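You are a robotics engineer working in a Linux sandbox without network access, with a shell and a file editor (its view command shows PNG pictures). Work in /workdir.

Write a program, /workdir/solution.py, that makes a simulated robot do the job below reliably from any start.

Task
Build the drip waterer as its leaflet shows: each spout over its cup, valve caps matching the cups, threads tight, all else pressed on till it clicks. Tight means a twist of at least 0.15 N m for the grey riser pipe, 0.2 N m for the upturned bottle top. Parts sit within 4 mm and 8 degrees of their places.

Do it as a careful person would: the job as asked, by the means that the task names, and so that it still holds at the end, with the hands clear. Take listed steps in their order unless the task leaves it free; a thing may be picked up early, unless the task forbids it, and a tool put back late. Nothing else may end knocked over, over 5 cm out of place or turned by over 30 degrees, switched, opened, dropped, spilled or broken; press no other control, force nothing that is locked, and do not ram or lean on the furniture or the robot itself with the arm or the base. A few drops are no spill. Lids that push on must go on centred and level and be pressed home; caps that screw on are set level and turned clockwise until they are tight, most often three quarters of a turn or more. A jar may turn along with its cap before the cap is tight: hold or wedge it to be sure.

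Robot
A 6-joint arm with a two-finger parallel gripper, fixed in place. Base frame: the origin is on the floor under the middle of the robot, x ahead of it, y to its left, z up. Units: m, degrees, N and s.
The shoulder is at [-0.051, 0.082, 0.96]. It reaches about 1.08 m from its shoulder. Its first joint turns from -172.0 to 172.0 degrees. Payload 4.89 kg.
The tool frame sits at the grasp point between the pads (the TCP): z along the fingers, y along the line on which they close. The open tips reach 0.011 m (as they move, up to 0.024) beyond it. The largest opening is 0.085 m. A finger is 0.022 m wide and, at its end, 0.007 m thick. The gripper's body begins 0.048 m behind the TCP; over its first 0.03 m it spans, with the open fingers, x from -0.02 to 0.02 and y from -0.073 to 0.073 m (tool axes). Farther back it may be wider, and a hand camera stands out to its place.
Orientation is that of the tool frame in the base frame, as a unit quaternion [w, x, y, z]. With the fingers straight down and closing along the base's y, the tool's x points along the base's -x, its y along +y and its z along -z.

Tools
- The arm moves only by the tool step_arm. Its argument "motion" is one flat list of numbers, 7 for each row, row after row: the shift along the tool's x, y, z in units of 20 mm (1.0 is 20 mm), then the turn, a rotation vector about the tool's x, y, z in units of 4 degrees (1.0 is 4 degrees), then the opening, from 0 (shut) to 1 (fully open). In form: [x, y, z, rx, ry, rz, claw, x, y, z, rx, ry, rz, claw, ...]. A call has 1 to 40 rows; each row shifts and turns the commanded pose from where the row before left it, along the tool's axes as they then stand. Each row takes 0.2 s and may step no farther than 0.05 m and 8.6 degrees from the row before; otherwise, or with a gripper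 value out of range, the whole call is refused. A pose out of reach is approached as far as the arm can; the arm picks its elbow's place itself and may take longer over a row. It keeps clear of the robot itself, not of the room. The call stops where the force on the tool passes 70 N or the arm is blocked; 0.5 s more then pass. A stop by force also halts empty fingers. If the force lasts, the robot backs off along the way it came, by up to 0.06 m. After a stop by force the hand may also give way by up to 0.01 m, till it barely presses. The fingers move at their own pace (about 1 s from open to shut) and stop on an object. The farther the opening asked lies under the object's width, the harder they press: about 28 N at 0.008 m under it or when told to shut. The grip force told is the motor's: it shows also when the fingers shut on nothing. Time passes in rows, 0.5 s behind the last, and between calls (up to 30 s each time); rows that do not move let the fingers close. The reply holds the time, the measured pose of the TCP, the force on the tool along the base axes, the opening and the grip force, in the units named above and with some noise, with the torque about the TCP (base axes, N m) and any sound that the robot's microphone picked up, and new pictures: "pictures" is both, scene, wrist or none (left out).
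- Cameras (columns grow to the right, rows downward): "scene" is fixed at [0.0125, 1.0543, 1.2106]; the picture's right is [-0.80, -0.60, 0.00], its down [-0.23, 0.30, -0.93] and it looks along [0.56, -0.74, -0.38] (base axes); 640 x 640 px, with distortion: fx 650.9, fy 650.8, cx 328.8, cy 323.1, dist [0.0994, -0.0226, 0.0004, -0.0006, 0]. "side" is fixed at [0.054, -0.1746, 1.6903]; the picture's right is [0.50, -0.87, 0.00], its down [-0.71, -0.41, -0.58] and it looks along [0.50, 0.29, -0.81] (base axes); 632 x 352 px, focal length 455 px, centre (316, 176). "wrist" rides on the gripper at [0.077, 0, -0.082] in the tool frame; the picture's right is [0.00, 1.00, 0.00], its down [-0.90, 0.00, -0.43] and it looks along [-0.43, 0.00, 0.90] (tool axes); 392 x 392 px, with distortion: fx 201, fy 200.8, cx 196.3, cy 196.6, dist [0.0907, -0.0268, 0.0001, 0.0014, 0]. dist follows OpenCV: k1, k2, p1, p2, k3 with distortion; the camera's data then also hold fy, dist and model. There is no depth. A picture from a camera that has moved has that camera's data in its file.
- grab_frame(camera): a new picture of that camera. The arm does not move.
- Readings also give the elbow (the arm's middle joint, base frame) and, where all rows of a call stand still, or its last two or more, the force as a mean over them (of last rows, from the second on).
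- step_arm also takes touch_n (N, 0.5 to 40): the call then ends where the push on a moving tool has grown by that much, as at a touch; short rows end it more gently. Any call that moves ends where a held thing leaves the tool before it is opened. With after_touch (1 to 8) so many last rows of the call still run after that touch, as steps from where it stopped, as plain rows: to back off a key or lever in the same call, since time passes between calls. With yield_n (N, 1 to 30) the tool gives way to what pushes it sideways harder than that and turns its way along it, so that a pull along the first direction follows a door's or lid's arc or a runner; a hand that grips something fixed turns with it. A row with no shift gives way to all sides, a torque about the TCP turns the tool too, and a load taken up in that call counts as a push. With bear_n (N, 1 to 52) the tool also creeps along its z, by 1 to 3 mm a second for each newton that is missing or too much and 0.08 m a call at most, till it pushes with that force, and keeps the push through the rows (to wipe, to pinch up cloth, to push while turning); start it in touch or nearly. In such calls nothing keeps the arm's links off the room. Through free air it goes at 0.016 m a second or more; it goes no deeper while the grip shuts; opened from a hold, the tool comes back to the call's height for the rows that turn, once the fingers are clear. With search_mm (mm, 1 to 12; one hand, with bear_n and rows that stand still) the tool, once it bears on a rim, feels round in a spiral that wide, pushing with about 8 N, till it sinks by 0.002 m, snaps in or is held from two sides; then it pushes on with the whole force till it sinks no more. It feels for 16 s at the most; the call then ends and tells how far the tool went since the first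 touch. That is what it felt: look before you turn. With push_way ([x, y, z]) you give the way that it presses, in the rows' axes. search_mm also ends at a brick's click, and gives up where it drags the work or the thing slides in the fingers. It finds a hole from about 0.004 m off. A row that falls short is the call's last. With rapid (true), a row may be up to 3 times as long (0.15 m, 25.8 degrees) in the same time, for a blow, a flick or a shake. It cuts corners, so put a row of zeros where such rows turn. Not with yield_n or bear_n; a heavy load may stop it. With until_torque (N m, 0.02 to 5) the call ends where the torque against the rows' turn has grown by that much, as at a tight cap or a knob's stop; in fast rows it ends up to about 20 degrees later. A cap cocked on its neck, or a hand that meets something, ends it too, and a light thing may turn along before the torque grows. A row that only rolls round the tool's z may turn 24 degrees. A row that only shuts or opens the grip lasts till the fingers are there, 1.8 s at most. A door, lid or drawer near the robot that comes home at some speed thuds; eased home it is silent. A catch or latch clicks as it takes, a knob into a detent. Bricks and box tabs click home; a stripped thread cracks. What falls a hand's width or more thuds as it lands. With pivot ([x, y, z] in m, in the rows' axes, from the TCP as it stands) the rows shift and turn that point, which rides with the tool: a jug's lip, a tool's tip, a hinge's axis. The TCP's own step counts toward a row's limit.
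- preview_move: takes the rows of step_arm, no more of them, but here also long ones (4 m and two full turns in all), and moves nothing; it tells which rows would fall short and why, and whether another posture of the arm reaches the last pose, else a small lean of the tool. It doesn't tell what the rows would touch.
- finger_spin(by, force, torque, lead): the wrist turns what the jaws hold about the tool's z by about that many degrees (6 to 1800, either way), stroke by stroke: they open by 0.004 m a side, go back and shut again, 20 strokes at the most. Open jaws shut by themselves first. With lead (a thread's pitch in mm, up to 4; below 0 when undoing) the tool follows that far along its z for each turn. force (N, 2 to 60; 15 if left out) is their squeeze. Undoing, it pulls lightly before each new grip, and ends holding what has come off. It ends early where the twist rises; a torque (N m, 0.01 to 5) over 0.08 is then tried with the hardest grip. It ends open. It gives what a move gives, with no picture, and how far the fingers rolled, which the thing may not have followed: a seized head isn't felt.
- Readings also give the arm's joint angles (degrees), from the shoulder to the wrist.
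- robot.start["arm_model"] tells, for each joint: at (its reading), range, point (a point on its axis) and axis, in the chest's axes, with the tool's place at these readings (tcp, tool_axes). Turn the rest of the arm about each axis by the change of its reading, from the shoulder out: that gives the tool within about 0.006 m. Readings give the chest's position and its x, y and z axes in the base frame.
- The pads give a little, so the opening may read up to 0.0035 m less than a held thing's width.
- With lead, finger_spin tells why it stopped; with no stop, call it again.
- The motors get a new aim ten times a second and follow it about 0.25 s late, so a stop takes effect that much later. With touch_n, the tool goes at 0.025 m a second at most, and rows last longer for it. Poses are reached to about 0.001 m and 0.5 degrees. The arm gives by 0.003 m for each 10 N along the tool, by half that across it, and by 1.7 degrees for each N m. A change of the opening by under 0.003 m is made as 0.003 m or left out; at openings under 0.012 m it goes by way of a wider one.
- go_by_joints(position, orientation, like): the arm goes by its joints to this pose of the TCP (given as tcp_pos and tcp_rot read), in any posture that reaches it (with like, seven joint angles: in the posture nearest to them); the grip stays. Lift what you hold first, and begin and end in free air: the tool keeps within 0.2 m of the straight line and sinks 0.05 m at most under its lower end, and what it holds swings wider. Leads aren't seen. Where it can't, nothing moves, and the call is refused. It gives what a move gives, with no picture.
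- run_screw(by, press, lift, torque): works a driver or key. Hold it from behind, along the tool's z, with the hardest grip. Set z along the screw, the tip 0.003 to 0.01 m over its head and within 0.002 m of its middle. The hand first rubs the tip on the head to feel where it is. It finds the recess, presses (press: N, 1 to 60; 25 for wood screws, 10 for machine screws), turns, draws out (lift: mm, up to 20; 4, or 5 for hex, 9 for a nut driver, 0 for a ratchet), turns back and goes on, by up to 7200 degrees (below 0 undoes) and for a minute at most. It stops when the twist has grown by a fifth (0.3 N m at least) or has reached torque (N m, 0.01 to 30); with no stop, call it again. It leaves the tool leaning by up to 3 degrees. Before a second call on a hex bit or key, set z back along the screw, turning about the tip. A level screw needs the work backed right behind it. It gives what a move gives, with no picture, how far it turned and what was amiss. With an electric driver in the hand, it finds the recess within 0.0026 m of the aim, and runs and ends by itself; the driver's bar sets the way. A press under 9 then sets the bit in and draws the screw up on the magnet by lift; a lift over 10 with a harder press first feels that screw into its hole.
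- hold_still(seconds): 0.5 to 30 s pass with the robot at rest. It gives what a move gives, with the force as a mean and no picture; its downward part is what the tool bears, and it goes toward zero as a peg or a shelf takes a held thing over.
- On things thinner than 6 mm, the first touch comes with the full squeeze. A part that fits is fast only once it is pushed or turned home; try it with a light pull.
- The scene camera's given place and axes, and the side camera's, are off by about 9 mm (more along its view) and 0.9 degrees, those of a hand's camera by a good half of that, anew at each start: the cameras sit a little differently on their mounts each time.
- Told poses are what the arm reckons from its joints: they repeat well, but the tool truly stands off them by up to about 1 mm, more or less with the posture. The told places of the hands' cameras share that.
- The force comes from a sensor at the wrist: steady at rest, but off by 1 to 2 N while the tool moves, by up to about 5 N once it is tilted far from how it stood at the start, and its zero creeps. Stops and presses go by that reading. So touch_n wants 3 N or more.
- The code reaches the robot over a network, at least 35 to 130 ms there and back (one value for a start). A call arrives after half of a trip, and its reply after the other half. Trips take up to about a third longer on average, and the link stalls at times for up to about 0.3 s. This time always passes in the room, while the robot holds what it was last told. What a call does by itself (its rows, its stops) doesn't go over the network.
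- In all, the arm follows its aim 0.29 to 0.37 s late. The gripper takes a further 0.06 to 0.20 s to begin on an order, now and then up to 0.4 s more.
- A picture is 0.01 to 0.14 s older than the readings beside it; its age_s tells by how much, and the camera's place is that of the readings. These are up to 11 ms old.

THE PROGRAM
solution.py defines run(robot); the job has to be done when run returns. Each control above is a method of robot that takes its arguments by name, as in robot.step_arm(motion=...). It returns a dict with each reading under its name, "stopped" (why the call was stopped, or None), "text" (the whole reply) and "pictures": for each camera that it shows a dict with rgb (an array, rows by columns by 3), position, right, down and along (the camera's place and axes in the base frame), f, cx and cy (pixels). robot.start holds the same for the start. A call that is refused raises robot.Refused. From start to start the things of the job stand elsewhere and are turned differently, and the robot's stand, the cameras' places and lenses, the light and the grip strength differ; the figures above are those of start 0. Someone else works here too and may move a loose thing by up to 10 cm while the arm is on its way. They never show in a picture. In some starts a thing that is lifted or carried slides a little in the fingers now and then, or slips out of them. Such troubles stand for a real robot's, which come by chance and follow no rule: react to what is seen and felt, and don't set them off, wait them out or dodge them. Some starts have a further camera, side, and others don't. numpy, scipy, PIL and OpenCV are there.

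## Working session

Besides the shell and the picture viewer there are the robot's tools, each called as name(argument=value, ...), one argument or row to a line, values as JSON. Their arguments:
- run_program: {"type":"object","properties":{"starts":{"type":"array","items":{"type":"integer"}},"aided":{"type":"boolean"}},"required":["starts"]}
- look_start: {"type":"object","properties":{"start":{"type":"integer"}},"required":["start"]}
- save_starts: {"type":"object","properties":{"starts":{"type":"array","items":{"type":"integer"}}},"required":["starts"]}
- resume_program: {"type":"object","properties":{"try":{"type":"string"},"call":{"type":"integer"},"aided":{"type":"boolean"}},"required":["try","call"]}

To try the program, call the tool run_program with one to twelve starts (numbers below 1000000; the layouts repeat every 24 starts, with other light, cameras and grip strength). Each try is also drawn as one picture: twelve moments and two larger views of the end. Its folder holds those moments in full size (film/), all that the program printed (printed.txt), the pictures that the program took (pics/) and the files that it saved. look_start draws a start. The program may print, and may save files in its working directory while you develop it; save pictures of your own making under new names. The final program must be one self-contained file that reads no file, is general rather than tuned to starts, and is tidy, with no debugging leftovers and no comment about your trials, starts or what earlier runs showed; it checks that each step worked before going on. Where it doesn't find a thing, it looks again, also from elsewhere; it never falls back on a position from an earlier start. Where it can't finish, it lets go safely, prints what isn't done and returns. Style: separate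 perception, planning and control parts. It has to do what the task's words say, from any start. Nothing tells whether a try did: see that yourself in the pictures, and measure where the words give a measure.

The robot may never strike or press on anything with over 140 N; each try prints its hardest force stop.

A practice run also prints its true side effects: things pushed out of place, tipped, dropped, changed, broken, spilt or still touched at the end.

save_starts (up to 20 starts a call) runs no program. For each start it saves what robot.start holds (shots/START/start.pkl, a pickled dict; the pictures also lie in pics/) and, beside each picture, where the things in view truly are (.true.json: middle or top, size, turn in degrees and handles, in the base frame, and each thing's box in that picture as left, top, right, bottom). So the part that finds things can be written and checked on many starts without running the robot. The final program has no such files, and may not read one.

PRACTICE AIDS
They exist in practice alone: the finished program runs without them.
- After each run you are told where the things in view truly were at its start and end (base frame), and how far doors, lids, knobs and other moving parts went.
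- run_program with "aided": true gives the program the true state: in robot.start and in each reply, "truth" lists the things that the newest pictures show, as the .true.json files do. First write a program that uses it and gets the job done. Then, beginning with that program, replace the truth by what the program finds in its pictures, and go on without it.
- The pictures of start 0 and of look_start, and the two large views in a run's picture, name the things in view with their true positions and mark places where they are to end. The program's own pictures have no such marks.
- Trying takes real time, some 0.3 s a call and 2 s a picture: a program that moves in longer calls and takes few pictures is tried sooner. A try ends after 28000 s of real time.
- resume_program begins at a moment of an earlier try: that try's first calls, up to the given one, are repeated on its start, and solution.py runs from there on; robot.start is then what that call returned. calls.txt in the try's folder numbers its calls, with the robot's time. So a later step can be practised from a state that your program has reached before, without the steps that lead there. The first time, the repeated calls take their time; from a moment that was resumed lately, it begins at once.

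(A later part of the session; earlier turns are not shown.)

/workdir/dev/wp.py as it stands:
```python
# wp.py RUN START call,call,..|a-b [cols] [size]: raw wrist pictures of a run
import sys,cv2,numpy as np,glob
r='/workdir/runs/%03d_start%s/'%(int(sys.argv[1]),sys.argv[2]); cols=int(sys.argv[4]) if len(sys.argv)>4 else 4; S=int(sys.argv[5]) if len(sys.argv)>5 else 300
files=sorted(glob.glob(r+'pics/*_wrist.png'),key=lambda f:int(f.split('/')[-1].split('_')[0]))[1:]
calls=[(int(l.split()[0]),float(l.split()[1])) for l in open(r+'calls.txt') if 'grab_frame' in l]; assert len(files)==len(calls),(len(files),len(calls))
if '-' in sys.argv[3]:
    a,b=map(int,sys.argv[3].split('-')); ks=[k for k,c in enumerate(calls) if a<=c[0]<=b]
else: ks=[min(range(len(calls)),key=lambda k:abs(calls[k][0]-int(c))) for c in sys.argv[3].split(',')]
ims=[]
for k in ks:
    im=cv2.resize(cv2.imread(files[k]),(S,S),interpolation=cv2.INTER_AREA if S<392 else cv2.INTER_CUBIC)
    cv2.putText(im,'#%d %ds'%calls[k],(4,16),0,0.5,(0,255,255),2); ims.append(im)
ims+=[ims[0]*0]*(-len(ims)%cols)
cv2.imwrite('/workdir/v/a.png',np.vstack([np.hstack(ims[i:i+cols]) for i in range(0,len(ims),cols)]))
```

```bash
cd /workdir; cat src/e_scene.py; cat src/b_models.py
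```

```text
def turned_to_handle(kind, pose, views, others):
    """The cup's pose, turned to where its handle stands out from its body."""
    body, handle = Solids.join(shape.solids for shape in kind.shapes[:-1]).grown(0.001).moved(pose), kind.shapes[-1]
    poses = [pose @ turn(Z, yaw) for yaw in range(0, 360, 4)]
    points = np.concatenate([apply(turned, handle.points) for turned in poses])
    total, count = np.zeros((2, len(points)))
    for view in views:
        pixels = view.project(points)
        seen = view.camera.inside(pixels) & ~body.hide(points + 0.1 * unit(points - view.eye), view.eye)
        seen &= ~Solids.join([others, view.hand]).hide(points, view.eye)
        total += seen * view.likeness(handle.colour, pixels)
        count += seen
    share = total.reshape(len(poses), -1).sum(axis=1) / (count.reshape(len(poses), -1).sum(axis=1) + 4)
    return poses[np.argmax(share - 0.4 * (np.roll(share, 3) + np.roll(share, -3)))]


def hole_down(kind, pose, views, others):
    """The cap's pose, turned over if its dark hole shows at the wrong end."""
    def darkness(end):
        total, count = 0.02, 0.1
        spots = apply(end, Lathe.spin(np.repeat([[0.0012, 0], [0.0078, 0]], 8, axis=0), np.arange(16) * np.pi / 4))
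        for view in views:
            facing, pixels = -end[:3, 2] @ unit(view.eye - end[:3, 3]), view.project(spots)
            hidden = Solids.join([others, view.hand]).hide(spots + 0.003 * unit(view.eye - spots), view.eye)
            if facing > 0.2 and view.camera.inside(pixels).all() and not hidden.any():
                middle, ring = np.median(sample(view.image, pixels).mean(axis=1).reshape(2, 8), axis=1)
                total, count = total + facing * (1 - middle / (ring + 1)), count + facing
        return total / count

    DEBUG("ends", round(darkness(pose), 2), round(darkness(pose @ shift(z=kind.top) @ FLIP), 2))
    return max(pose, pose @ shift(z=kind.top) @ FLIP, key=darkness)


def bend_shows(pose, view, redness, reach):
    """Up to 1, how much of the rim of the spout's tube has copper within it and none without, at that reach."""
    tube, angles = SPOUT.shapes[1], np.arange(16)[:, None] * np.pi / 8
    beads = apply(pose, tube.points)
    rays, distances = unit(beads - view.eye), np.linalg.norm(beads - view.eye, axis=1)
    up = unit(np.cross(rays, view.tool[:3, 1]))
    out = (up[:, None] * np.cos(angles) + np.cross(rays, up)[:, None] * np.sin(angles)).reshape(-1, 3)
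    rim = np.repeat(beads, len(angles), axis=0) + tube.radius * out
    free = (unit(rim - view.eye) @ rays.T < np.cos(0.96 * tube.radius / distances)).all(axis=1)
    pixels = view.project(rim[free])
    step = reach * unit(view.project(rim[free] + 1e-4 * out[free]) - pixels)
    seen = view.camera.inside(pixels) & ~view.hand.hide(rim[free], view.eye)
    drops = sample(redness, pixels - step) - sample(redness, pixels + step)
    return np.clip(drops / 0.1, -0.3, 1)[seen].sum() / (seen.sum() + 15)


def faces_camera(hold):
    """Whether a spout that is held so has its bend close before the camera."""
    return hold[0, 0] > 0.7 and hold[2, 2] < -0.8


def slid_spout(pose, view):
    """The pose of a held spout if its bend shows that it has moved in the fingers, else None."""
    tool = inverse(pose) @ view.tool
    across, closing, out = tool[:3, :3].T
    pivot, usual = shift(z=tool[2, 3] - 0.019), np.array([0.007, 0.002, 7, 4])
    red, green, random = view.image[..., 0], view.image[..., 1], np.random.default_rng(0)

    def moved(slide, aside, nod, spin):
        return pose @ pivot @ shift(*slide * out + aside * across) @ turn(closing, nod) @ turn(Z, spin) @ inverse(pivot)

    guesses = random.normal([0.7, 0, 0, 0], [1, 0.3, 1.3, 1], (400, 4))
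    for spread in np.geomspace(0.4, 0.03, 16):
        reach = 1 + 10 * spread
        redness = cv2.GaussianBlur(np.clip((red - green) / (red + green + 10), 0, 0.2), (0, 0), 0.6 * reach)
        scores = [bend_shows(moved(*guess * usual), view, redness, reach) - 0.01 * np.abs(guess).sum()
                  for guess in guesses]
        best = guesses[np.argsort(scores)[::-1][:10]]
        guesses = np.r_[best, random.normal(np.repeat(best, 6, axis=0), spread)]
    found = moved(*best[0] * usual)
    DEBUG("in hand", (best[0] * usual * [1000, 1000, 1, 1]).round(1), round(max(scores), 2), round(apart(SPOUT, pose, found) * 1000, 1))
    return found if max(scores) > 0.3 and apart(SPOUT, pose, found) > 0.0055 else None


class Scene:
    """What is known of the table and of the things on it."""

    def __init__(self):
        self.base, self.rack = Thing("base", BASE), Thing("spout rack", RACK)
        self.block, self.leaflet = Thing("block", BLOCK), Thing("leaflet", LEAFLET)
        self.parts = [Thing(*step) for step in leaflet_steps()]
        cups, spouts, riser = self.parts[:4], self.parts[8:12], self.parts[-4:]
        for below, above in zip(cups, spouts):
            above.after = below
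        for below, above in zip(riser, riser[1:]):
            above.after = above.beneath = below
        self.things = [self.base, self.leaflet, self.rack, self.block, *self.parts]
        self.level, self.low, self.high = 0.0, None, None

    @property
    def room(self):
        """The table, and the wall behind it with its window sill."""
        (x0, y0), (x1, y1), z = self.low, self.high, self.level
        return Solids.join([cuboid((x0, x1), (y0, y1), (z - 0.1, z)), cuboid((x1, x1 + 0.1), (-2, 2), (0, z + 0.2)),
                            cuboid((x1 + 0.02, x1 + 0.1), (-2, 2), (0, 2)),
                            cuboid((x1 - SILL_DEPTH, x1 + 0.1), (-2, 2), z + SILL_HEIGHTS)])

    @property
    def sill_gap(self):
        """How far the riser's place is in front of the window sill."""
        return self.high[0] - SILL_DEPTH - apply(self.base.pose, [STUD_X, VALVE_ROW, 0])[0]

    def solids(self, *without):
        return Solids.join(thing.solids for thing in self.things if thing.pose is not None and thing not in without)

    def surroundings(self, thing, pose):
        """The other things, were this one at that pose: the base would have its fixed parts with it."""
        borne = [part for part in self.parts if part.fixed and thing is self.base]
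        return Solids.join([self.solids(thing, *borne), *(part.kind.solids.moved(pose @ part.place) for part in borne)])

    def goal(self, part):
        return self.base.pose @ part.place

    def is_seated(self, part, pose):
        """Whether the part at that pose is on its seat, though it may not be home yet, nor a spout turned true."""
        off = inverse(self.goal(part)) @ pose
        turned = angle_between(off[:3, 2], Z) if part.kind.symmetric else gap(off, np.eye(4))[1]
        aside, askew = (0.0045, 8) if part.clicked or part.fixed else (0.0045, 20) if part.kind is SPOUT else (0.003, 5)
        return np.hypot(*off[:2, 3]) < aside and -aside < off[2, 3] < part.joint.play + 0.001 and turned < askew

    def find_table(self, views, levels):
        """Takes the level at which the views agree best about the table, and the table's extent there."""
        plan = PlanView(views, (-0.1, -1.0), (1.3, 1.3), 0.01)

        def blur(z):
            share = plan.share("table", z)[sum(row[1].astype(int) for row in plan.sightings(z)) > 1]
            return (share @ (1 - share) + 1) / (share.sum() + 1)

        self.level = min(levels, key=blur)
        mask = cv2.morphologyEx(np.uint8(plan.share("table", self.level) > 0.5), cv2.MORPH_OPEN, np.ones((3, 3)))
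        count, labels, stats, _ = cv2.connectedComponentsWithStats(cv2.dilate(mask, np.ones((1, 11))))
        if count > 1:
            cells = plan.grid[mask * labels == 1 + stats[1:, cv2.CC_STAT_AREA].argmax()][:, :2]
            self.low, self.high = cells.min(axis=0) - 0.005, cells.max(axis=0) + 0.005
        return count > 1

    def plan_view(self, views, cell, around=SHOULDER, reach=9.0):
        """A plan view of the whole table, or of that reach round a point."""
        centre = np.clip(around[:2], self.low, self.high)
        return PlanView(views, np.maximum(centre - reach, self.low), np.minimum(centre + reach, self.high), cell)

    def views_of(self, thing, pose, views, count=5):
        """The nearest views that show the thing at that pose."""
        centre, others = apply(pose, thing.kind.centre[None]), self.solids(thing)

        def shows(view):
            return (view.camera.inside(view.project(centre))[0]
                    and not Solids.join([others, view.hand]).hide(centre + 0.02 * unit(view.eye - centre), view.eye)[0])

        return sorted(filter(shows, views), key=lambda view: np.linalg.norm(view.eye - centre))[:count]

    def roominess(self, thing, pose):
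        """From 0 to 1, how free of other things the part would be, but for what may slide on or into them."""
        if thing.name.endswith("cap"):
            core = CAP_WALL
        elif thing.kind is SPOUT:
            core = SPOUT.shapes[1].points
        elif thing.joint is not None and pose[2, 2] <= 0.9:
            core = thing.kind.spheres[:, :3]
        else:
            return 1.0
        return (self.solids(thing).distance(apply(pose, core)) > 0).mean() ** 2

    def quality(self, thing, pose, views):
        """From 0 to 1, how well the views bear the pose out. A part must neither float nor be sunk in things."""
        kind = thing.kind
        edges, colours, amount = agreement(kind, pose, views, self.surroundings(thing, pose))
        quality = edges * np.sqrt(colours) * amount / (amount + 5)
        if thing.joint is None:
            return quality
        height = bottom(kind.spheres, pose) - self.level
        gaps = self.solids(thing, self.leaflet).distance(apply(pose, kind.spheres[:, :3])) - kind.spheres[:, 3]
        is_borne = height > (-0.004 if kind.symmetric else -0.008) and min(height, *gaps) < 0.008
        return quality * (1 if is_borne else 0.6) * self.roominess(thing, pose)

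    def try_pose(self, thing, pose, views, freedom=SLIDING):
        """Fits the thing from that pose on; gives the fit's quality, the pose and the views used."""
        kind, others = thing.kind, self.surroundings(thing, pose)
        if not views:
            return 0.0, pose, views
        if kind is SPOUT:
            yaws = (0, -8, 8, -16, 16) if freedom is not FREE and pose[2, 2] > 0.9 else [0]
            poses = [fit(kind, pose @ turn(Z, yaw), views, others, freedom, (4, 3, 2, 1.5)) for yaw in yaws]
            return max(((self.quality(thing, pose, views), pose, views) for pose in poses), key=first)
        reaches = (10, 8, 6, 4) if freedom is FREE or thing.joint is None else (6, 4)
        pose = fit(kind, fit(kind, pose, views, others, freedom, reaches, by_colour=True), views, others, freedom)
        if thing.name.endswith("cup"):
            pose = fit(kind, turned_to_handle(kind, pose, views, others), views, others, freedom, (2, 1.5))
        return self.quality(thing, pose, views), pose, views

    def rests_near(self, part, pose):
        """The poses near that one in which the part would rest, each with the freedom that is left to it.

        A cap or the strainer gets all of its attitudes, for its stubby head looks much alike in them.
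        """
        kind = part.kind
        head = kind.grips[0][0] * Z if kind is STRAINER else kind.centre
        for rest, _, _ in kind.rests[:2] if kind is not SPOUT else [(UPRIGHT, [], 0), kind.rests[0]]:
            up = pose[:3, :3] @ apply(turn(Z, heading(pose[2, :3]) - heading(rest[2, :3])), rest[2, :3])
            options = [turn(unit(np.cross(up, Z)), angle_between(up, Z)) @ pose] * (angle_between(up, Z) < 20)
            if part.name.endswith("cap") or kind is STRAINER:
                options = [turn(Z, yaw) @ rest for yaw in range(0, 360 if kind is STRAINER else 180, 30)]
            for option in options if rest[2, 3] else options[:1]:
                option = shift(*apply(pose, head) - apply(option, head)) @ option
                drop = option[2, 3] - self.level - rest[2, 3]
                yield (raised(option, -drop), SLIDING) if abs(drop) < 0.004 else (option, LEVEL)

    def fit_freely(self, part, pose, views):
        """Like try_pose in any attitude. A slim spout is easily missed, so a doubtful fit is shaken and done anew."""
        row, random = self.try_pose(part, pose, views, FREE), np.random.default_rng(0)
        for _ in range(30):
            if part.kind is not SPOUT or not 0.15 < row[0] < 0.6:
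                break
            centre = shift(*apply(row[1], part.kind.centre))
            shaken = centre @ twist(random.normal(0, np.repeat([0.003, 0.1], 3))) @ inverse(centre) @ row[1]
            row = max(row, self.try_pose(part, shaken, views, FREE), key=first)
        return row

    def refine(self, thing, pose, views, upset=False):
        """Like try_pose, for a part that may also lie propped up on something, or anyhow if it is upset."""
        kind = thing.kind
        if kind is SPOUT and pose[2, 2] > 0.9 and gap(pose, goal := self.goal(thing))[0] < 0.01:
            seat = goal @ turn(Z, heading((inverse(goal) @ pose)[:3, 0]))
            row = max((self.try_pose(thing, seat @ lean, views) for lean in (UPRIGHT, LOOSE_SPOUT)), key=first)
            free = self.try_pose(thing, row[1], views, FREE)
            row = free if free[0] > row[0] + 0.06 else row
            if row[0] > kind.sure:
                return row
        if thing.joint is None or not (upset or kind in (BOTTLE, PIPE, STRAINER)):
            return self.try_pose(thing, pose, views)
        free = self.fit_freely(thing, pose, views)
        starts = [start for near in [pose, free[1]][:1 + (apart(kind, pose, free[1]) > 0.003)]
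                  for start in self.rests_near(thing, near)]
        if thing.name.endswith("cup") and gap(pose, self.goal(thing))[0] < 0.015:
            starts.append((self.goal(thing), SLIDING))
        row = max((self.try_pose(thing, start, views, freedom) for start, freedom in starts), key=first,
                  default=(0.0, pose, views))
        free = max(free, self.try_pose(thing, row[1], views, FREE), key=first)
        margin = 0.1 if free[1][2, 2] > 0.7 else 0.04
        stands = free[1][2, 2] > 0.99 and abs(free[1][2, 3] - self.level) < 0.004
        if free[0] > row[0] + margin and (not starts or not stands and apart(kind, row[1], free[1]) > 0.003):
            row = free
        if thing.name.endswith("cap"):
            return row[0], hole_down(kind, row[1], views, self.solids(thing)), views
        return row

    def search(self, thing, plan, empty=(), tries=6, upset=False):
        """The best fit among the places where the colours suit the thing, but for those known to be empty."""
        taken, upset = Solids.join([self.solids(thing), *empty]), upset and thing.joint is not None
        best = 0.0, None, []
        for method in (plan.candidates, plan.tumbled)[:1 + upset]:
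            found = [(score * self.roominess(thing, pose), pose)
                     for score, pose in method(thing.kind, self.level, taken, 3 * tries)]
< truncated lines 259-263 >
...thing, pose, self.views_of(thing, pose, plan.views), upset), key=first)
        return best

    def is_perched(self, part):
        """Whether it is a round part that lies on another thing, from where it could roll away."""
        return (part.kind in (BOTTLE, PIPE) and part.pose is not None and abs(part.pose[2, 2]) < 0.5
                and part.centre[2] > self.level + part.kind.rests[1][0][2, 3] + 0.005)

    def is_on_rack(self, part):
        return part.kind is SPOUT and not part.fixed and part.pose is not None and self.rack.pose is not None \
            and any(apart(SPOUT, part.pose, along(peg[:3, 3], Z) @ turn(Z, heading(part.pose[:3, 0]))) < 0.008
                    for peg in pegs_of(self.rack.pose))

    def settle(self, thing, row, least=0.25):
        """Takes a fit that is good enough as the thing's pose; the base and the rack take their parts along."""
        quality, pose = row[:2]
        if quality <= least:
            return False
        if thing is self.rack and thing.pose is not None:
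            pose = min(pose, pose @ RACK_TURNED, key=lambda option: gap(option, thing.pose)[1])
        for part in self.parts:
            if thing is self.base and part.fixed or thing is self.rack and self.is_on_rack(part):
                part.pose = pose @ inverse(thing.pose) @ part.pose
        thing.quality, thing.pose = quality, pose
        return True

    def find_base(self, views):
        self.find_table(views, self.level + np.arange(-0.06, 0.061, 0.01))
        _, pose, near = self.search(self.base, self.plan_view(views, 0.006), tries=2)
        if pose is None:
            return False
        pose = fit(BASE, pose, near, Solids(), LEVEL, (10, 8, 6, 4, 3, 2, 1.5), calibrate=True)
        self.level = pose[2, 3]
        return self.settle(self.base, (self.quality(self.base, pose, near), pose))

    def calibrate(self, views):
        """Fits the base and the camera's mount together; the base also gives the table's true level.

        A doubtful fit is done anew from other guesses of the mount. Tells whether the fit is good enough to work by.
        """
        base, camera, random = self.base, views[0].camera, np.random.default_rng(0)
        near, reaches = self.views_of(base, base.pose, views, 12), (12, 10, 8, 8, 6, 6, 5, 5, 4, 3, 2, 1.5, 1.5)
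        best = 0.0, base.pose, camera.correction
        for _ in range(12):
            pose = fit(BASE, best[1], near, self.solids(base), LEVEL, reaches, calibrate=True)
            best = max(best, (self.quality(base, pose, near), pose, camera.correction), key=first)
            if best[0] > 0.7:
                break
            camera.correction = best[2] @ shift(*random.normal(0, 0.006, 3))
        camera.correction = best[2]
        return self.settle(base, best, 0.55) and self.find_table(views, [base.pose[2, 3]])

    def find_things(self, views):
        """Finds the large things first, since they hide the small ones, and the block anew behind the bottle."""
        coarse, fine = self.plan_view(views, 0.006), self.plan_view(views, 0.003)
        loose = sorted((part for part in self.parts if part.kind is not SPOUT), key=lambda part: -part.kind.radius)
        for thing in (self.leaflet, self.rack, self.block, *loose):
            found = self.settle(thing, self.search(thing, coarse if thing.kind.radius > 0.05 else fine))
            if found and thing is self.rack:
                self.find_spouts(views)
        if self.block.pose is not None:
            starts = [self.block.pose @ turn(Z, yaw) for yaw in (0, -10, 10, -20, 20)]
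            near = self.views_of(self.block, self.block.pose, views)
            self.settle(self.block, max((self.try_pose(self.block, pose, near) for pose in starts), key=first))
        DEBUG("survey", [(t.name, round(t.quality, 2), ERR(t, t.pose)) for t in self.things])

    def find_spouts(self, views):
        """The spouts stand on the pegs of the rack, which looks much the same from either side without them."""
        spouts = [part for part in self.parts if part.kind is SPOUT]
        racks = [self.rack.pose, self.rack.pose @ RACK_TURNED]
        for thing in (self.rack, *spouts):
            thing.pose = None
        rows = [[self.try_pose(spouts[0], peg, self.views_of(spouts[0], peg, views)) for peg in pegs_of(rack)]
                for rack in racks]
        side = np.argmax([sum(row[0] for row in pegs) for pegs in rows])
        self.rack.pose = racks[side]
        for spout, row in zip(spouts, rows[side]):
            self.settle(spout, row, 0.15)

    def checked(self, thing, view):
        """The thing's pose with the small correction that one view can give, or None if the view shows it gone.

        The base is held to more: its fittings are so much alike that it fits fairly even where it is not.
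        """
        others, is_base = self.solids(thing), thing.kind is BASE
        if agreement(thing.kind, thing.pose, [view], others)[2] < 15:
            return thing.pose
        freedom = SLIDING if is_base or thing.pose[2, 2] < 0.9 else SLIDING[:2]
        pose = fit(thing.kind, thing.pose, [view], others, freedom, (4, 3, 2, 1.5))
        before, after = self.quality(thing, thing.pose, [view]), self.quality(thing, pose, [view])
        moved = np.linalg.norm(apply(pose, thing.kind.centre) - thing.centre)
        DEBUG("checked", round(before, 2), round(after, 2), round(moved * 1000, 1))
        gain, least, leeway = (0, BASE.sure, 0) if is_base else (0.1, 0.25, 0.003)
        if moved < 0.0015 and after > max(before + gain, least):
            return pose
        return thing.pose if before > max(after - 0.15, least - 0.05) or (after > least and moved < leeway) else None


# ======================================================================================
# Models of the parts. Each stands on its origin with z up, as it does in the finished waterer.
# ======================================================================================

class Kind:
    """The model of a thing.

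    rests: the ways it may rest, as (pose on a level face, [(colour, height) to look for], step of yaws to try);
    those without colours are only reckoned with once it has fallen.
    grips: where the fingers may take it, as (height on its axis, width there, how far the tips go past it).
    symmetric: turning it about its own z changes nothing.
    sure: the quality of a fit from which on it is no chance likeness.
    taper: how much farther the fingers may close as they slide down its slope.
    """

    def __init__(self, shapes, rests=(), grips=(), symmetric=True, sure=0.4, taper=0.0):
        self.shapes, self.grips, self.symmetric, self.sure, self.taper = shapes, grips, symmetric, sure, taper
        self.solids = Solids.join(shape.solids for shape in shapes)
        self.spheres = self.solids.spheres() if grips else None
        ends = np.concatenate([apply(pose, [half, -half]) for pose, half in zip(self.solids.poses, self.solids.halves)])
        self.centre = (ends.min(axis=0) + ends.max(axis=0)) / 2
        self.radius = np.linalg.norm(ends - self.centre, axis=1).max()
        self.top = ends[:, 2].max()
        self.width = np.ptp(ends, axis=0)[:2].min()
        self.colours = {shape.colour: Solids.join(s.solids for s in shapes if s.colour == shape.colour)
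                        for shape in shapes}
        self.rests = [(shift(*-apply(pose, self.centre)[:2]) @ pose, *search) for pose, *search in rests]


def resting(tilt, height, axis=Y):
    return shift(z=height) @ turn(axis, tilt)


def arc(centre, radii, angles):
    """Points of an ellipse in the x-z plane."""
    angles = np.radians(angles)
    return np.c_[centre[0] + radii[0] * np.cos(angles), 0 * angles, centre[1] + radii[1] * np.sin(angles)]


UPRIGHT = np.eye(4)
COLOUR_ORDER = ("red", "yellow", "blue", "white")
STATIONS = (-0.095, -0.020, 0.055, 0.130)
CUP_ROW, SPOUT_ROW, VALVE_ROW = -0.0417, 0.018, 0.056
STUD_X, DRAIN_X = -0.165, 0.178
SLATE_TOP, SHOULDER_TOP, PIPE_LENGTH, BOTTLE_LENGTH = 0.018, 0.044, 0.110, 0.125
SILL_DEPTH, SILL_HEIGHTS = 0.046, np.array([0.175, 0.213])
RACK_TOP, PEG_LENGTH, RACK_PEGS = 0.012, 0.012, (-0.09, -0.03, 0.03, 0.09)


def fitting(x, y, body, stem, top):
    profile = [(body, SLATE_TOP), (body, SHOULDER_TOP), (stem, SHOULDER_TOP), (stem, top)]
    return Lathe("brass", profile, (x, y), trust=0.3)


BASE = Kind([Slab("slate", (-0.2, 0.2), (-0.0785, 0.0785), (0, 0.017), trust=0.15),
             Slab("tray", (-0.1317, 0.1667), (-0.0757, -0.0077), (0.017, 0.026),
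                  [(x, CUP_ROW, 0.0214) for x in STATIONS]),
             Tube("copper", [(STUD_X, VALVE_ROW, 0.03), (DRAIN_X, VALVE_ROW, 0.03)], 0.006, trust=0.1),
             *(fitting(x, SPOUT_ROW, 0.0085, 0.003, 0.058) for x in STATIONS),
             *(fitting(x, VALVE_ROW, 0.010, 0.0026, 0.055) for x in STATIONS),
             fitting(STUD_X, VALVE_ROW, 0.016, 0.0073, 0.055), fitting(DRAIN_X, VALVE_ROW, 0.010, 0.005, 0.055)],
            [(UPRIGHT, [("tray", 0.025), ("slate", 0.016)], 4)], symmetric=False)
RACK = Kind([Slab("wood", (-0.040, 0.110), (-0.125, 0.125), (0, RACK_TOP)),
             *(Lathe("wood", [(0.003, RACK_TOP), (0.003, RACK_TOP + PEG_LENGTH)], (0, y), trust=0)
               for y in RACK_PEGS)],
            [(UPRIGHT, [("wood", 0.011)], 6)], symmetric=False)
RACK_TURNED = flat(2 * RACK.centre[0], 0, 0, 180)
BLOCK = Kind([Slab("wood", (-0.030, 0.030), (-0.04, 0.04), (0, 0.030), [(0, 0, 0.0066)]),
              Slab("wood", (-0.115, -0.030), (-0.04, 0.04), (0, 0.012)),
              Lathe("wood", [(0.0106, 0.012), (0.0106, 0.0305)], (-0.078, 0))],
             [(UPRIGHT, [("wood", 0.011)], 6)], symmetric=False)
LEAFLET = Kind([Slab("paper", (0.002, 0.299), (-0.21, 0.21), (-0.004, 0), lean=60),
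                *(Slab("paper", (x, 0.205), (-0.21, 0.21), (0, 1.6 * x), trust=0) for x in (0.004, 0.04, 0.08, 0.12))],
               [(UPRIGHT, [("paper", 0.002)], 6)], symmetric=False)


def pegs_of(rack):
    return [rack @ shift(0, y, RACK_TOP) for y in RACK_PEGS]


def cup(colour):
    body = [(0.0200, 0), (0.0234, 0.012), (0.0266, 0.024), (0.0270, 0.036), (0.0258, 0.0525)]
    return Kind([Lathe(colour, body), Lathe("plant", [(0.021, 0.0526), (0.020, 0.066), (0.010, 0.074)], trust=0),
                 Tube(colour, arc((0.028, 0.034), (0.014, 0.0125), np.linspace(-85, 85, 6)), 0.003)],
                [(UPRIGHT, [(colour, 0.02), ("plant", 0.062)], 360),
                 *((resting(90, 0.027) @ turn(Z, roll), [], 0) for roll in (58, -58, 140, -140))],
                [(0.033, 0.054, 0.009), (0.004, 0.050, 0.009)], symmetric=False, taper=0.009)


def cap(colour, radius, height):
    return Kind([Lathe(colour, [(radius, 0), (radius, height)])],
                [(UPRIGHT, [(colour, 0.012)], 360), (resting(90, radius), [], 0)],
                [(0.012, 2 * radius, 0.0085), *((level, 2 * radius, 0.004) for level in (0.012, 0.0065, 0.0145))],
                sure=0.55)


CAP_WALL = Lathe.spin(np.tile([[0.008, 0.004], [0.008, 0.016]], (8, 1)), np.arange(16) * np.pi / 8)
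SPOUT = Kind([Lathe("black", [(0.0088, 0), (0.0088, 0.026)]),
              Tube("copper", [(0, 0, 0.026), *arc((0.030, 0.075), (0.030, 0.030), np.linspace(180, 0, 9))], 0.005),
              Lathe("black", [(0.004, 0.060), (0.0058, 0.066), (0.0058, 0.075)], (0.060, 0), trust=0.5)],
             [(resting(side, 0.008, X), [], 0) for side in (92, -92)],
             [(0.037, 0.010, 0.006), (0.05, 0.010, 0.012), (0.068, 0.010, 0.018), (0.016, 0.0176, 0.005)],
             symmetric=False, sure=0.5)
LOOSE_SPOUT = shift(z=0.014) @ turn(Y, 4.5) @ shift(z=-0.012)  # how it leans on its stem till it is pushed home
PIPE = Kind([Lathe("grey", [(0.016, 0), (0.016, 0.030), (0.012, 0.030), (0.012, 0.0933), (0.014, 0.0933),
                            (0.014, 0.0974), (0.0106, 0.0974), (0.0106, PIPE_LENGTH)])],
            [(UPRIGHT, [("grey", 0.015), ("grey", 0.085)], 360), (resting(92.7, 0.0175), [("grey", 0.016)], 10)],
            [(height, 0.024, depth) for height in (0.074, 0.056) for depth in (0.013, 0.008, 0.004)])
STRAINER = Kind([Lathe("steel", [(0.005, 0), (0.005, 0.025)], trust=0.5),
                 Lathe("orange", [(0.0075, 0.025), (0.0083, 0.027), (0.0083, 0.0365), (0.0075, 0.0392),
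                                  (0.006, 0.041)])],
                [(UPRIGHT, [("orange", 0.033)], 360), (resting(83, 0.005), [("orange", 0.008)], 15)],
                [(0.033, 0.0166, 0.0035)])
BOTTLE = Kind([Lathe("green", [(0.015, 0), (0.015, 0.022), (0.0205, 0.034), (0.0255, 0.046), (0.0285, 0.058),
                               (0.0285, BOTTLE_LENGTH)])],
              [(resting(0, 0.012), [("green", 0.06), ("green", 0.12)], 360),
               (resting(90, 0.0285), [("green", 0.028)], 10)],
              [(height, 0.057, depth) for height in (0.085, 0.105, 0.070) for depth in (0.016, 0.008)])
LID = Kind([Lathe("green", [(0.025, 0), (0.025, 0.0055), (0.030, 0.0055), (0.030, 0.0105), (0.009, 0.014),
                            (0.009, 0.030)])],
           [(UPRIGHT, [("green", 0.009)], 360)], [(0.024, 0.018, depth) for depth in (0.008, 0.004)])


# How a part joins the waterer. entry: the height over its seat at which it can first touch anything;
# play: the most by which it stands over its seat once it has slid on; capture: how far off it still slides on;
# rim: how far off it rests squarely on the rim; force: the push that slides it on; torque: a thread's least twist.
Joint = namedtuple("Joint", "fixing entry play capture rim force torque", defaults=[0.0])
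ON_TABLE = Joint("rest", 0.006, 0.02, 0.002, 0.0, 4)


def leaflet_steps():
    """The parts in the leaflet's order, as (name, kind, place in the frame of the base, joint)."""
    riser = flat(STUD_X, VALVE_ROW, SHOULDER_TOP)
    bottle = riser @ shift(z=0.098)
    in_well, on_stem = Joint("rest", 0.008, 0.003, 0.0015, 0.008, 8), Joint("press", 0.013, 0.0075, 0.0015, 0.006, 10)
    in_socket = Joint("push", 0.014, 0.008, 0.0012, 0.006, 10)
    stations = list(zip(COLOUR_ORDER, STATIONS))
    return [*((f"{colour} cup", cup(colour), flat(x, CUP_ROW, SLATE_TOP, -60), in_well) for colour, x in stations),
            *((f"{colour} valve cap", cap(colour, 0.0111, 0.021), flat(x, VALVE_ROW, SHOULDER_TOP), on_stem)
              for colour, x in stations),
            *((f"{colour} cup's spout", SPOUT, flat(x, SPOUT_ROW, SHOULDER_TOP, -90), in_socket)
              for colour, x in stations),
            ("drain cap", cap("black", 0.010, 0.020), flat(DRAIN_X, VALVE_ROW, SHOULDER_TOP), on_stem),
            ("riser pipe", PIPE, riser, Joint("screw", 0.011, 0.0092, 0.001, 0.0125, 6, 0.15)),
            ("strainer", STRAINER, riser @ shift(z=0.085), Joint("rest", 0.025, 0.005, 0.0015, 0.009, 6)),
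            ("bottle top", BOTTLE, bottle, Joint("screw", 0.0285, 0.0111, 0.001, 0.0125, 6, 0.2)),
            ("lid", LID, bottle @ shift(z=0.118), Joint("press", 0.007, 0.004, 0.0015, 0.006, 8))]
```

```bash
cd /workdir; python dev/wp.py 54 249 452,459,472,475,478,481,484,487 4 330; sed -n 440,490p runs/054_start249/calls.txt | cut -c1-220; cat runs/054_start249/printed.txt | head -40
```

```text
440 756.4 s grab_frame
441 757.4 s preview_move
442 762.0 s step_arm
443 762.1 s grab_frame
444 762.2 s preview_move
445 767.1 s step_arm
446 767.2 s grab_frame
447 767.2 s preview_move
448 770.1 s step_arm
449 770.2 s grab_frame
450 771.1 s preview_move
451 774.9 s step_arm
452 775.0 s grab_frame
453 776.1 s step_arm
454 779.2 s step_arm
455 780.7 s step_arm
456 782.1 s step_arm
457 782.6 s preview_move
458 789.1 s step_arm
459 789.1 s grab_frame
460 790.2 s preview_move
461 791.9 s step_arm
462 792.9 s step_arm
463 800.0 s step_arm
464 802.5 s step_arm
465 805.9 s step_arm
466 808.2 s step_arm
467 809.9 s step_arm
468 811.5 s step_arm
469 813.6 s step_arm
470 813.8 s preview_move
471 817.5 s step_arm
472 817.5 s grab_frame
473 817.8 s preview_move
474 822.6 s step_arm
475 822.7 s grab_frame
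476 822.8 s preview_move
477 825.6 s step_arm
478 825.7 s grab_frame
479 839.2 s preview_move
480 843.0 s step_arm
481 843.1 s grab_frame
482 843.3 s preview_move
483 848.2 s step_arm
484 848.3 s grab_frame
485 848.5 s preview_move
486 852.1 s step_arm
487 852.2 s grab_frame
488 857.2 s step_arm
489 858.0 s preview_move
490 861.6 s step_arm
yellow cup: it is no longer where it was
red cup's spout: it slipped out of the fingers
blue cup's spout: it does not stand on its stem
blue cup's spout: there is no way to take it
blue cup's spout: there is no way to take it
white cup's spout: there is no way to take it
white cup's spout: there is no way to take it
white cup's spout: there is no way to take it
white cup's spout: there is no way to take it
white cup's spout: there is no way to take it
white cup's spout: there is no way to take it
white cup's spout: there is no way to take it
bottle top: it is no longer where it was
white cup's spout: there is no way to take it
white cup's spout: there is no way to take it
white cup's spout: there is no way to take it
white cup's spout: there is no way to take it
white cup's spout: there is no way to take it
white cup's spout: there is no way to take it
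white cup's spout: there is no way to take it
white cup's spout: there is no way to take it
white cup's spout: there is no way to take it
white cup's spout: there is no way to take it
white cup's spout: there is no way to take it
white cup's spout: there is no way to take it
white cup's spout: there is no way to take it
white cup's spout: there is no way to take it
Not done: white cup's spout
```

View /workdir/v/a.png

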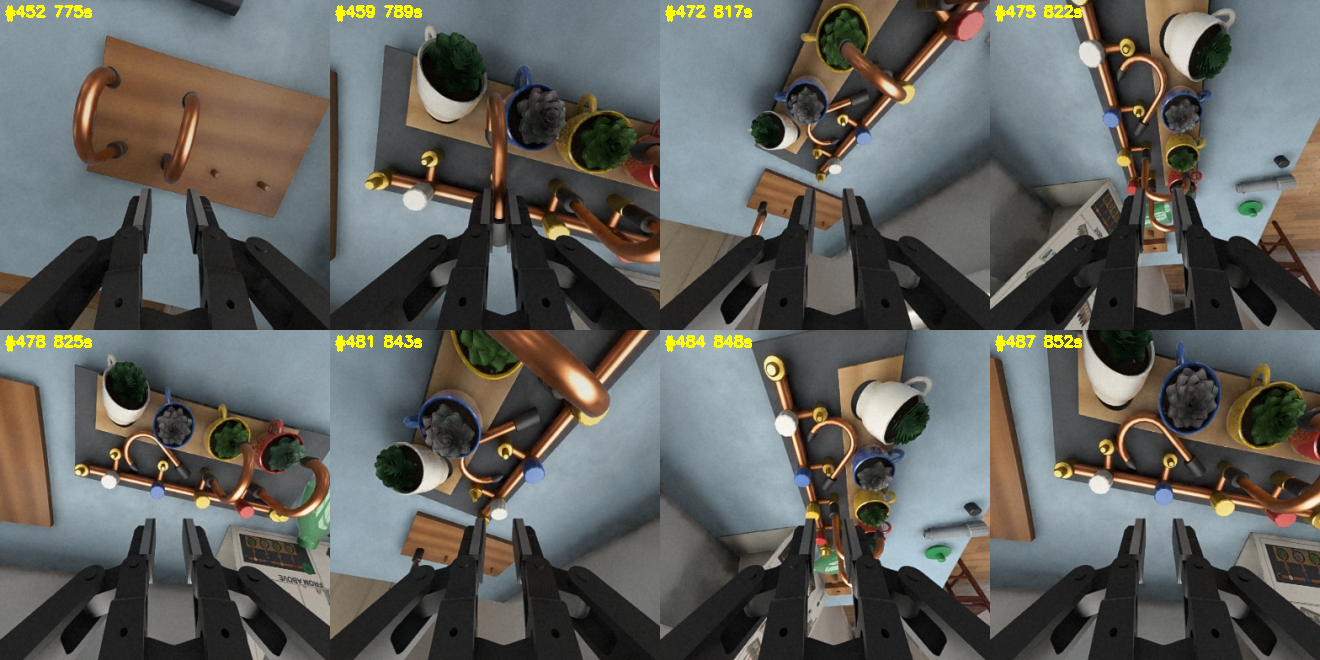

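```bash
cd /workdir; ls runs/054_start249 runs/054_start249/film; ls runs/054_start249/pics | head -5; cat dev/wp.py; cat dev/m.py; cat dev/seed.py; cat dev/hooks.py; cat dev/build.py
```

```text
runs/054_start249:
calls.txt
film
film.png
pics
printed.txt
solution.py

runs/054_start249/film:
00_0s.png
01_91s.png
02_151s.png
03_316s.png
04_615s.png
05_957s.png
06_1189s.png
07_1648s.png
08_2252s.png
09_2927s.png
10_3246s.png
11_3753s.png
000_scene.json
000_scene.png
000_side.json
000_side.png
000_wrist.json
# wp.py RUN START call,call,..|a-b [cols] [size]: raw wrist pictures of a run
import sys,cv2,numpy as np,glob
r='/workdir/runs/%03d_start%s/'%(int(sys.argv[1]),sys.argv[2]); cols=int(sys.argv[4]) if len(sys.argv)>4 else 4; S=int(sys.argv[5]) if len(sys.argv)>5 else 300
files=sorted(glob.glob(r+'pics/*_wrist.png'),key=lambda f:int(f.split('/')[-1].split('_')[0]))[1:]
calls=[(int(l.split()[0]),float(l.split()[1])) for l in open(r+'calls.txt') if 'grab_frame' in l]; assert len(files)==len(calls),(len(files),len(calls))
if '-' in sys.argv[3]:
    a,b=map(int,sys.argv[3].split('-')); ks=[k for k,c in enumerate(calls) if a<=c[0]<=b]
else: ks=[min(range(len(calls)),key=lambda k:abs(calls[k][0]-int(c))) for c in sys.argv[3].split(',')]
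ims=[]
for k in ks:
    im=cv2.resize(cv2.imread(files[k]),(S,S),interpolation=cv2.INTER_AREA if S<392 else cv2.INTER_CUBIC)
    cv2.putText(im,'#%d %ds'%calls[k],(4,16),0,0.5,(0,255,255),2); ims.append(im)
ims+=[ims[0]*0]*(-len(ims)%cols)
cv2.imwrite('/workdir/v/a.png',np.vstack([np.hstack(ims[i:i+cols]) for i in range(0,len(ims),cols)]))
import sys,pickle,glob,time; sys.path.insert(0,'/workdir'); sys.path.insert(0,'/workdir/dev')
SRC=sorted(glob.glob('/workdir/src/*.py'),key=lambda f:f.replace('a2_','az_').replace('/a_','/aa_'))
exec(compile(''.join(open(f).read() for f in SRC),'all','exec'))
np.set_printoptions(precision=4,suppress=True,linewidth=200)
LOGS={int(f.split('start')[1].split('/')[0]):f for f in glob.glob('/workdir/runs/01[67]_start*/log.pkl')}
def load(f):
    L=pickle.load(open(LOGS.get(f,f),'rb')); cam=Camera(L[0][2]); V=[]; T={}
    for tag,d,p,t in L:
        v=View(cam,p,d['opening']); v.tag=tag; v.truth=t; V.append(v)
        for x in t or []: T[(x['name'],tuple(x['centre']))]=x
    return cam,V,list(T.values())
def tile(ims,cols,f='v/a.png'):
    h=max(i.shape[0] for i in ims); w=max(i.shape[1] for i in ims)
    M=np.zeros(((len(ims)+cols-1)//cols*h,cols*w,3),np.uint8)
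    for k,i in enumerate(ims): M[k//cols*h:k//cols*h+i.shape[0],k%cols*w:k%cols*w+i.shape[1]]=i
    cv2.imwrite('/workdir/'+f,M)
def draw(v,P,scale=3,crop=None,at=None):
    im=cv2.resize(v.rgb[...,::-1],None,fx=scale,fy=scale,interpolation=cv2.INTER_CUBIC)
    uv=v.project(P) if len(P) else np.zeros((0,2))
    for u in (uv+0.5)*scale-0.5:
        if abs(u).max()<5000: cv2.circle(im,(int(round(u[0])),int(round(u[1]))),1,(255,0,255),-1)
    if crop:
        m=(((np.median(uv,0) if at is None else v.project(np.array([at]))[0])+.5)*scale).astype(int); im=cv2.copyMakeBorder(im,crop,crop,crop,crop,0); m=np.clip(m,0,int(392*scale)); im=im[m[1]:m[1]+2*crop,m[0]:m[0]+2*crop]
    return im
def true_pose(t):
    n=t['name']; c=np.array(t['centre'])
    if 'cup' in n: return flat(c[0],c[1],0.72,t['yaw'])@shift(-0.009)
    if 'spout' in n: return flat(c[0],c[1],0.732,t['yaw']-90)@shift(-0.0285)
    if t['tilt']>4: 
        P=turn(Z,t['yaw'])@turn(Y,t['tilt']); return shift(*c)@P@shift(0,0,-(0.055 if 'pipe' in n else 0.0205))
    return flat(c[0],c[1],t['foot_top_z'][0],t['yaw'])
def DEBUG(*a):
    if VERB: print('   ',*a)
VERB=False; STATE={}
def truth_for(th,T):
    key={'riser pipe':'pipe','base':'base','strainer':'strainer','drain cap':'drain'}.get(th.name)
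    if th.name.endswith('cup'): key=th.name.split()[0]+' succ'
    if 'valve' in th.name: key=th.name
    if 'spout' in th.name and 'rack' not in th.name: key='spout'
    c=[t for t in T if key and key in t['name']]
    if not c or th.pose is None: return None
    return min((true_pose(t) for t in c),key=lambda P:np.linalg.norm(P[:3,3]-th.pose[:3,3]))
def err(th,T):
    P=truth_for(th,T)
    if P is None: return ''
    return ' err %s tilt %.1f yaw %.1f'%(np.round((th.centre-apply(P,th.kind.centre))*1000,1),angle_between(P[:3,2],th.pose[:3,2]),0 if th.kind.symmetric else wrap(heading(th.pose[:3,0])-heading(P[:3,0])))
def overlay(sc,v,scale=2):
    P=[apply(t.pose,outline(t.kind,t.pose,v,sc.solids(t))[0]) for t in sc.things if t.pose is not None]
    im=cv2.resize(v.rgb[...,::-1],None,fx=scale,fy=scale,interpolation=cv2.INTER_CUBIC)
    for u in np.round((v.project(np.concatenate(P))+0.5)*scale-0.5).astype(int):
        if 0<=u.min() and u.max()<392*scale: im[u[1],u[0]]=(255,0,255)
    return im
def loadrun(n,start=None):
    f=glob.glob('/workdir/runs/%03d_start%s/log.pkl'%(n,'*' if start is None else start))[0]
    L=pickle.load(open(f,'rb')); cam=Camera(L[0]['picture'])
    for e in L: e['view']=View(cam,e['picture'],e['opening'])
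    cam.correction=L[-1]['correction']
    return cam,L
def scene_of(e):
    sc=Scene(); sc.level,sc.low,sc.high=e['table']
    for t,p in zip(sc.things,e['poses']): t.pose=p
    return sc
def named(sc,n): return [t for t in sc.things if t.name==n][0]
def ERR(*a): return ''
def rawrun(n,start):
    """views of a final-build run by call number (opening guessed open unless given later)"""
    import json
    r='/workdir/runs/%03d_start%d/'%(n,start)
    files=sorted(glob.glob(r+'pics/*_wrist.png'),key=lambda f:int(f.split('/')[-1].split('_')[0]))[1:]
    calls=[int(l.split()[0]) for l in open(r+'calls.txt') if 'grab_frame' in l]
    P={}
    for c,f in zip(calls,files): P[c]=dict(json.load(open(f[:-3]+'json')),file=f)
    def pic(c): return dict(P[c],rgb=cv2.imread(P[c]['file'])[...,::-1].copy())
    return calls,pic
def resurvey(calls,pic,n):
    cam=Camera(pic(calls[0])); V=[View(cam,pic(c),0.085) for c in calls[:n]]; sc=Scene()
    sc.find_table(V[:4],np.arange(0.4,0.96,0.02)); sc.find_base(V[:n-6]); sc.settle(sc.leaflet,sc.search(sc.leaflet,sc.plan_view(V[:n-6],0.006)))
    sc.calibrate(V); sc.find_things(V); return cam,V,sc
# seed.py RUN START: prints a function that seeds a job with the scene of that run's first survey
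exec(open('/workdir/dev/m.py').read())
calls,pic=rawrun(int(sys.argv[1]),int(sys.argv[2]))
cam,V,sc=resurvey(calls,pic,sum(c<=62 for c in calls))
print('\n\ndef seed(job):')
print('    sc = job.scene; sc.level, sc.low, sc.high = %r, np.array(%r), np.array(%r)'%(float(sc.level),sc.low.tolist(),sc.high.tolist()))
print('    job.scout.camera.correction = np.array(%r)'%cam.correction.tolist())
print('    for t, p in zip(sc.things, %r): t.pose = None if p is None else np.array(p)'%[None if t.pose is None else t.pose.tolist() for t in sc.things])
print('    job.arm.asked = job.arm.opening')


# ---- development hooks
import pickle, time, traceback
np.set_printoptions(precision=4, suppress=True, linewidth=250, legacy='1.25')
LOG, TRUTH, STATE, MAXPICS = [], [], {}, 420
OUT = open('debug.txt', 'w', buffering=1); say = print
def print(*a): say(*a, file=OUT)
def DEBUG(*a): print('  %.0fs #%d' % (STATE['job'].arm.reading['time_s'], STATE['calls']), *a)
def SNAP(scout):
    if STATE['aided']: scout.look()
def true_centre(thing, pose):
    n = thing.name
    key = {'riser pipe': 'pipe', 'drain cap': 'drain', 'bottle top': 'bottle'}.get(n, n)
    if n.endswith('cup'): key = n.split()[0] + ' succ'
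    if n.endswith('spout'): key = 'spout'
    c = [t for t in TRUTH if key in t['name']]
    mine = apply(pose, {'succ': [0.009, 0, 0.037], 'spout': [0.0285, 0, 0.055], 'base': [0, 0, 0.029]}.get(key.split()[-1], thing.kind.centre))
    return (min(c, key=lambda t: np.linalg.norm(t['centre'] - mine)) if c else None), mine
def ERR(thing, pose):
    if pose is None: return 'NONE'
    t, mine = true_centre(thing, pose)
    if t is None: return ''
    yaw = '' if thing.kind.symmetric else ' yaw %.1f' % wrap(heading(pose[:3, 0]) - t['yaw'] + 90 * (thing.kind is SPOUT))
    return 'ERR %s tilt %.0f/%d%s' % (((mine - t['centre']) * 1000).round(1), angle_between(pose[:3, 2], Z), t['tilt'], yaw)
class Spy:
    def __init__(s, robot): s.r, s.start, s.Refused = robot, robot.start, robot.Refused
    def __getattr__(s, name):
        def call(**k):
            r = getattr(s.r, name)(**k); STATE['calls'] += 1
            if name == 'grab_frame':
                TRUTH[:] = r.get('truth') or []; j = STATE['job']
                if len(LOG) > MAXPICS: raise KeyboardInterrupt
                import sys
                f = sys._getframe(); names = []
                while f: names.append(f.f_code.co_name); f = f.f_back
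                LOG.append(dict(call=STATE['calls'], by=names[3:7], picture=r['pictures']['wrist'], opening=j.arm.opening, truth=list(TRUTH), poses=[t.pose for t in j.scene.things],
                                correction=j.scout.camera.correction, hold=j.hand.hold, held=j.hand.part and j.hand.part.name, table=(j.scene.level, j.scene.low, j.scene.high)))
            elif name == 'preview_move':
                if 'short' in r['text']: DEBUG('PREVIEW', r['text'][:200])
            else:
                extra = [l for l in r['text'].splitlines() if l.split(':')[0] not in ('time_s', 'tcp_pos', 'tcp_rot', 'ft_force', 'torque', 'opening', 'finger_force', 'joint angles', 'elbow', 'chest position', 'chest axes', 'mean force') and not l.startswith('joints allow') and 'changed by as much' not in l]
                if extra: DEBUG('TEXT', ' | '.join(extra)[:300])
            return r
        return call
def run(robot):
    t0 = time.time(); STATE.update(calls=0, aided='truth' in robot.start)
    job = STATE['job'] = Job(Spy(robot))
    try: job.run()
    except BaseException: print(traceback.format_exc())
    pickle.dump(LOG, open('log.pkl', 'wb'))
    for f in (print, say): f('END', [p.name for p in job.scene.parts if not p.fixed], 'robot %.0fs real %.0fs cpu %.0fs pics %d' % (job.arm.reading['time_s'], time.time() - t0, time.process_time(), len(LOG)))
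import sys,glob,re
SRC=sorted(glob.glob('/workdir/src/*.py'),key=lambda f:f.replace('a2_','az_').replace('/a_','/aa_'))
s=''.join(open(f).read() for f in SRC)
if sys.argv[1:]==['final']:
    s=''.join(l for l in s.splitlines(True) if not re.match(r'\s*(DEBUG|SNAP)\(',l))
else: s+=open('/workdir/dev/hooks.py').read()
compile(s,'solution.py','exec'); open('/workdir/solution.py','w').write(s); print(len(s.splitlines()),'lines')
```

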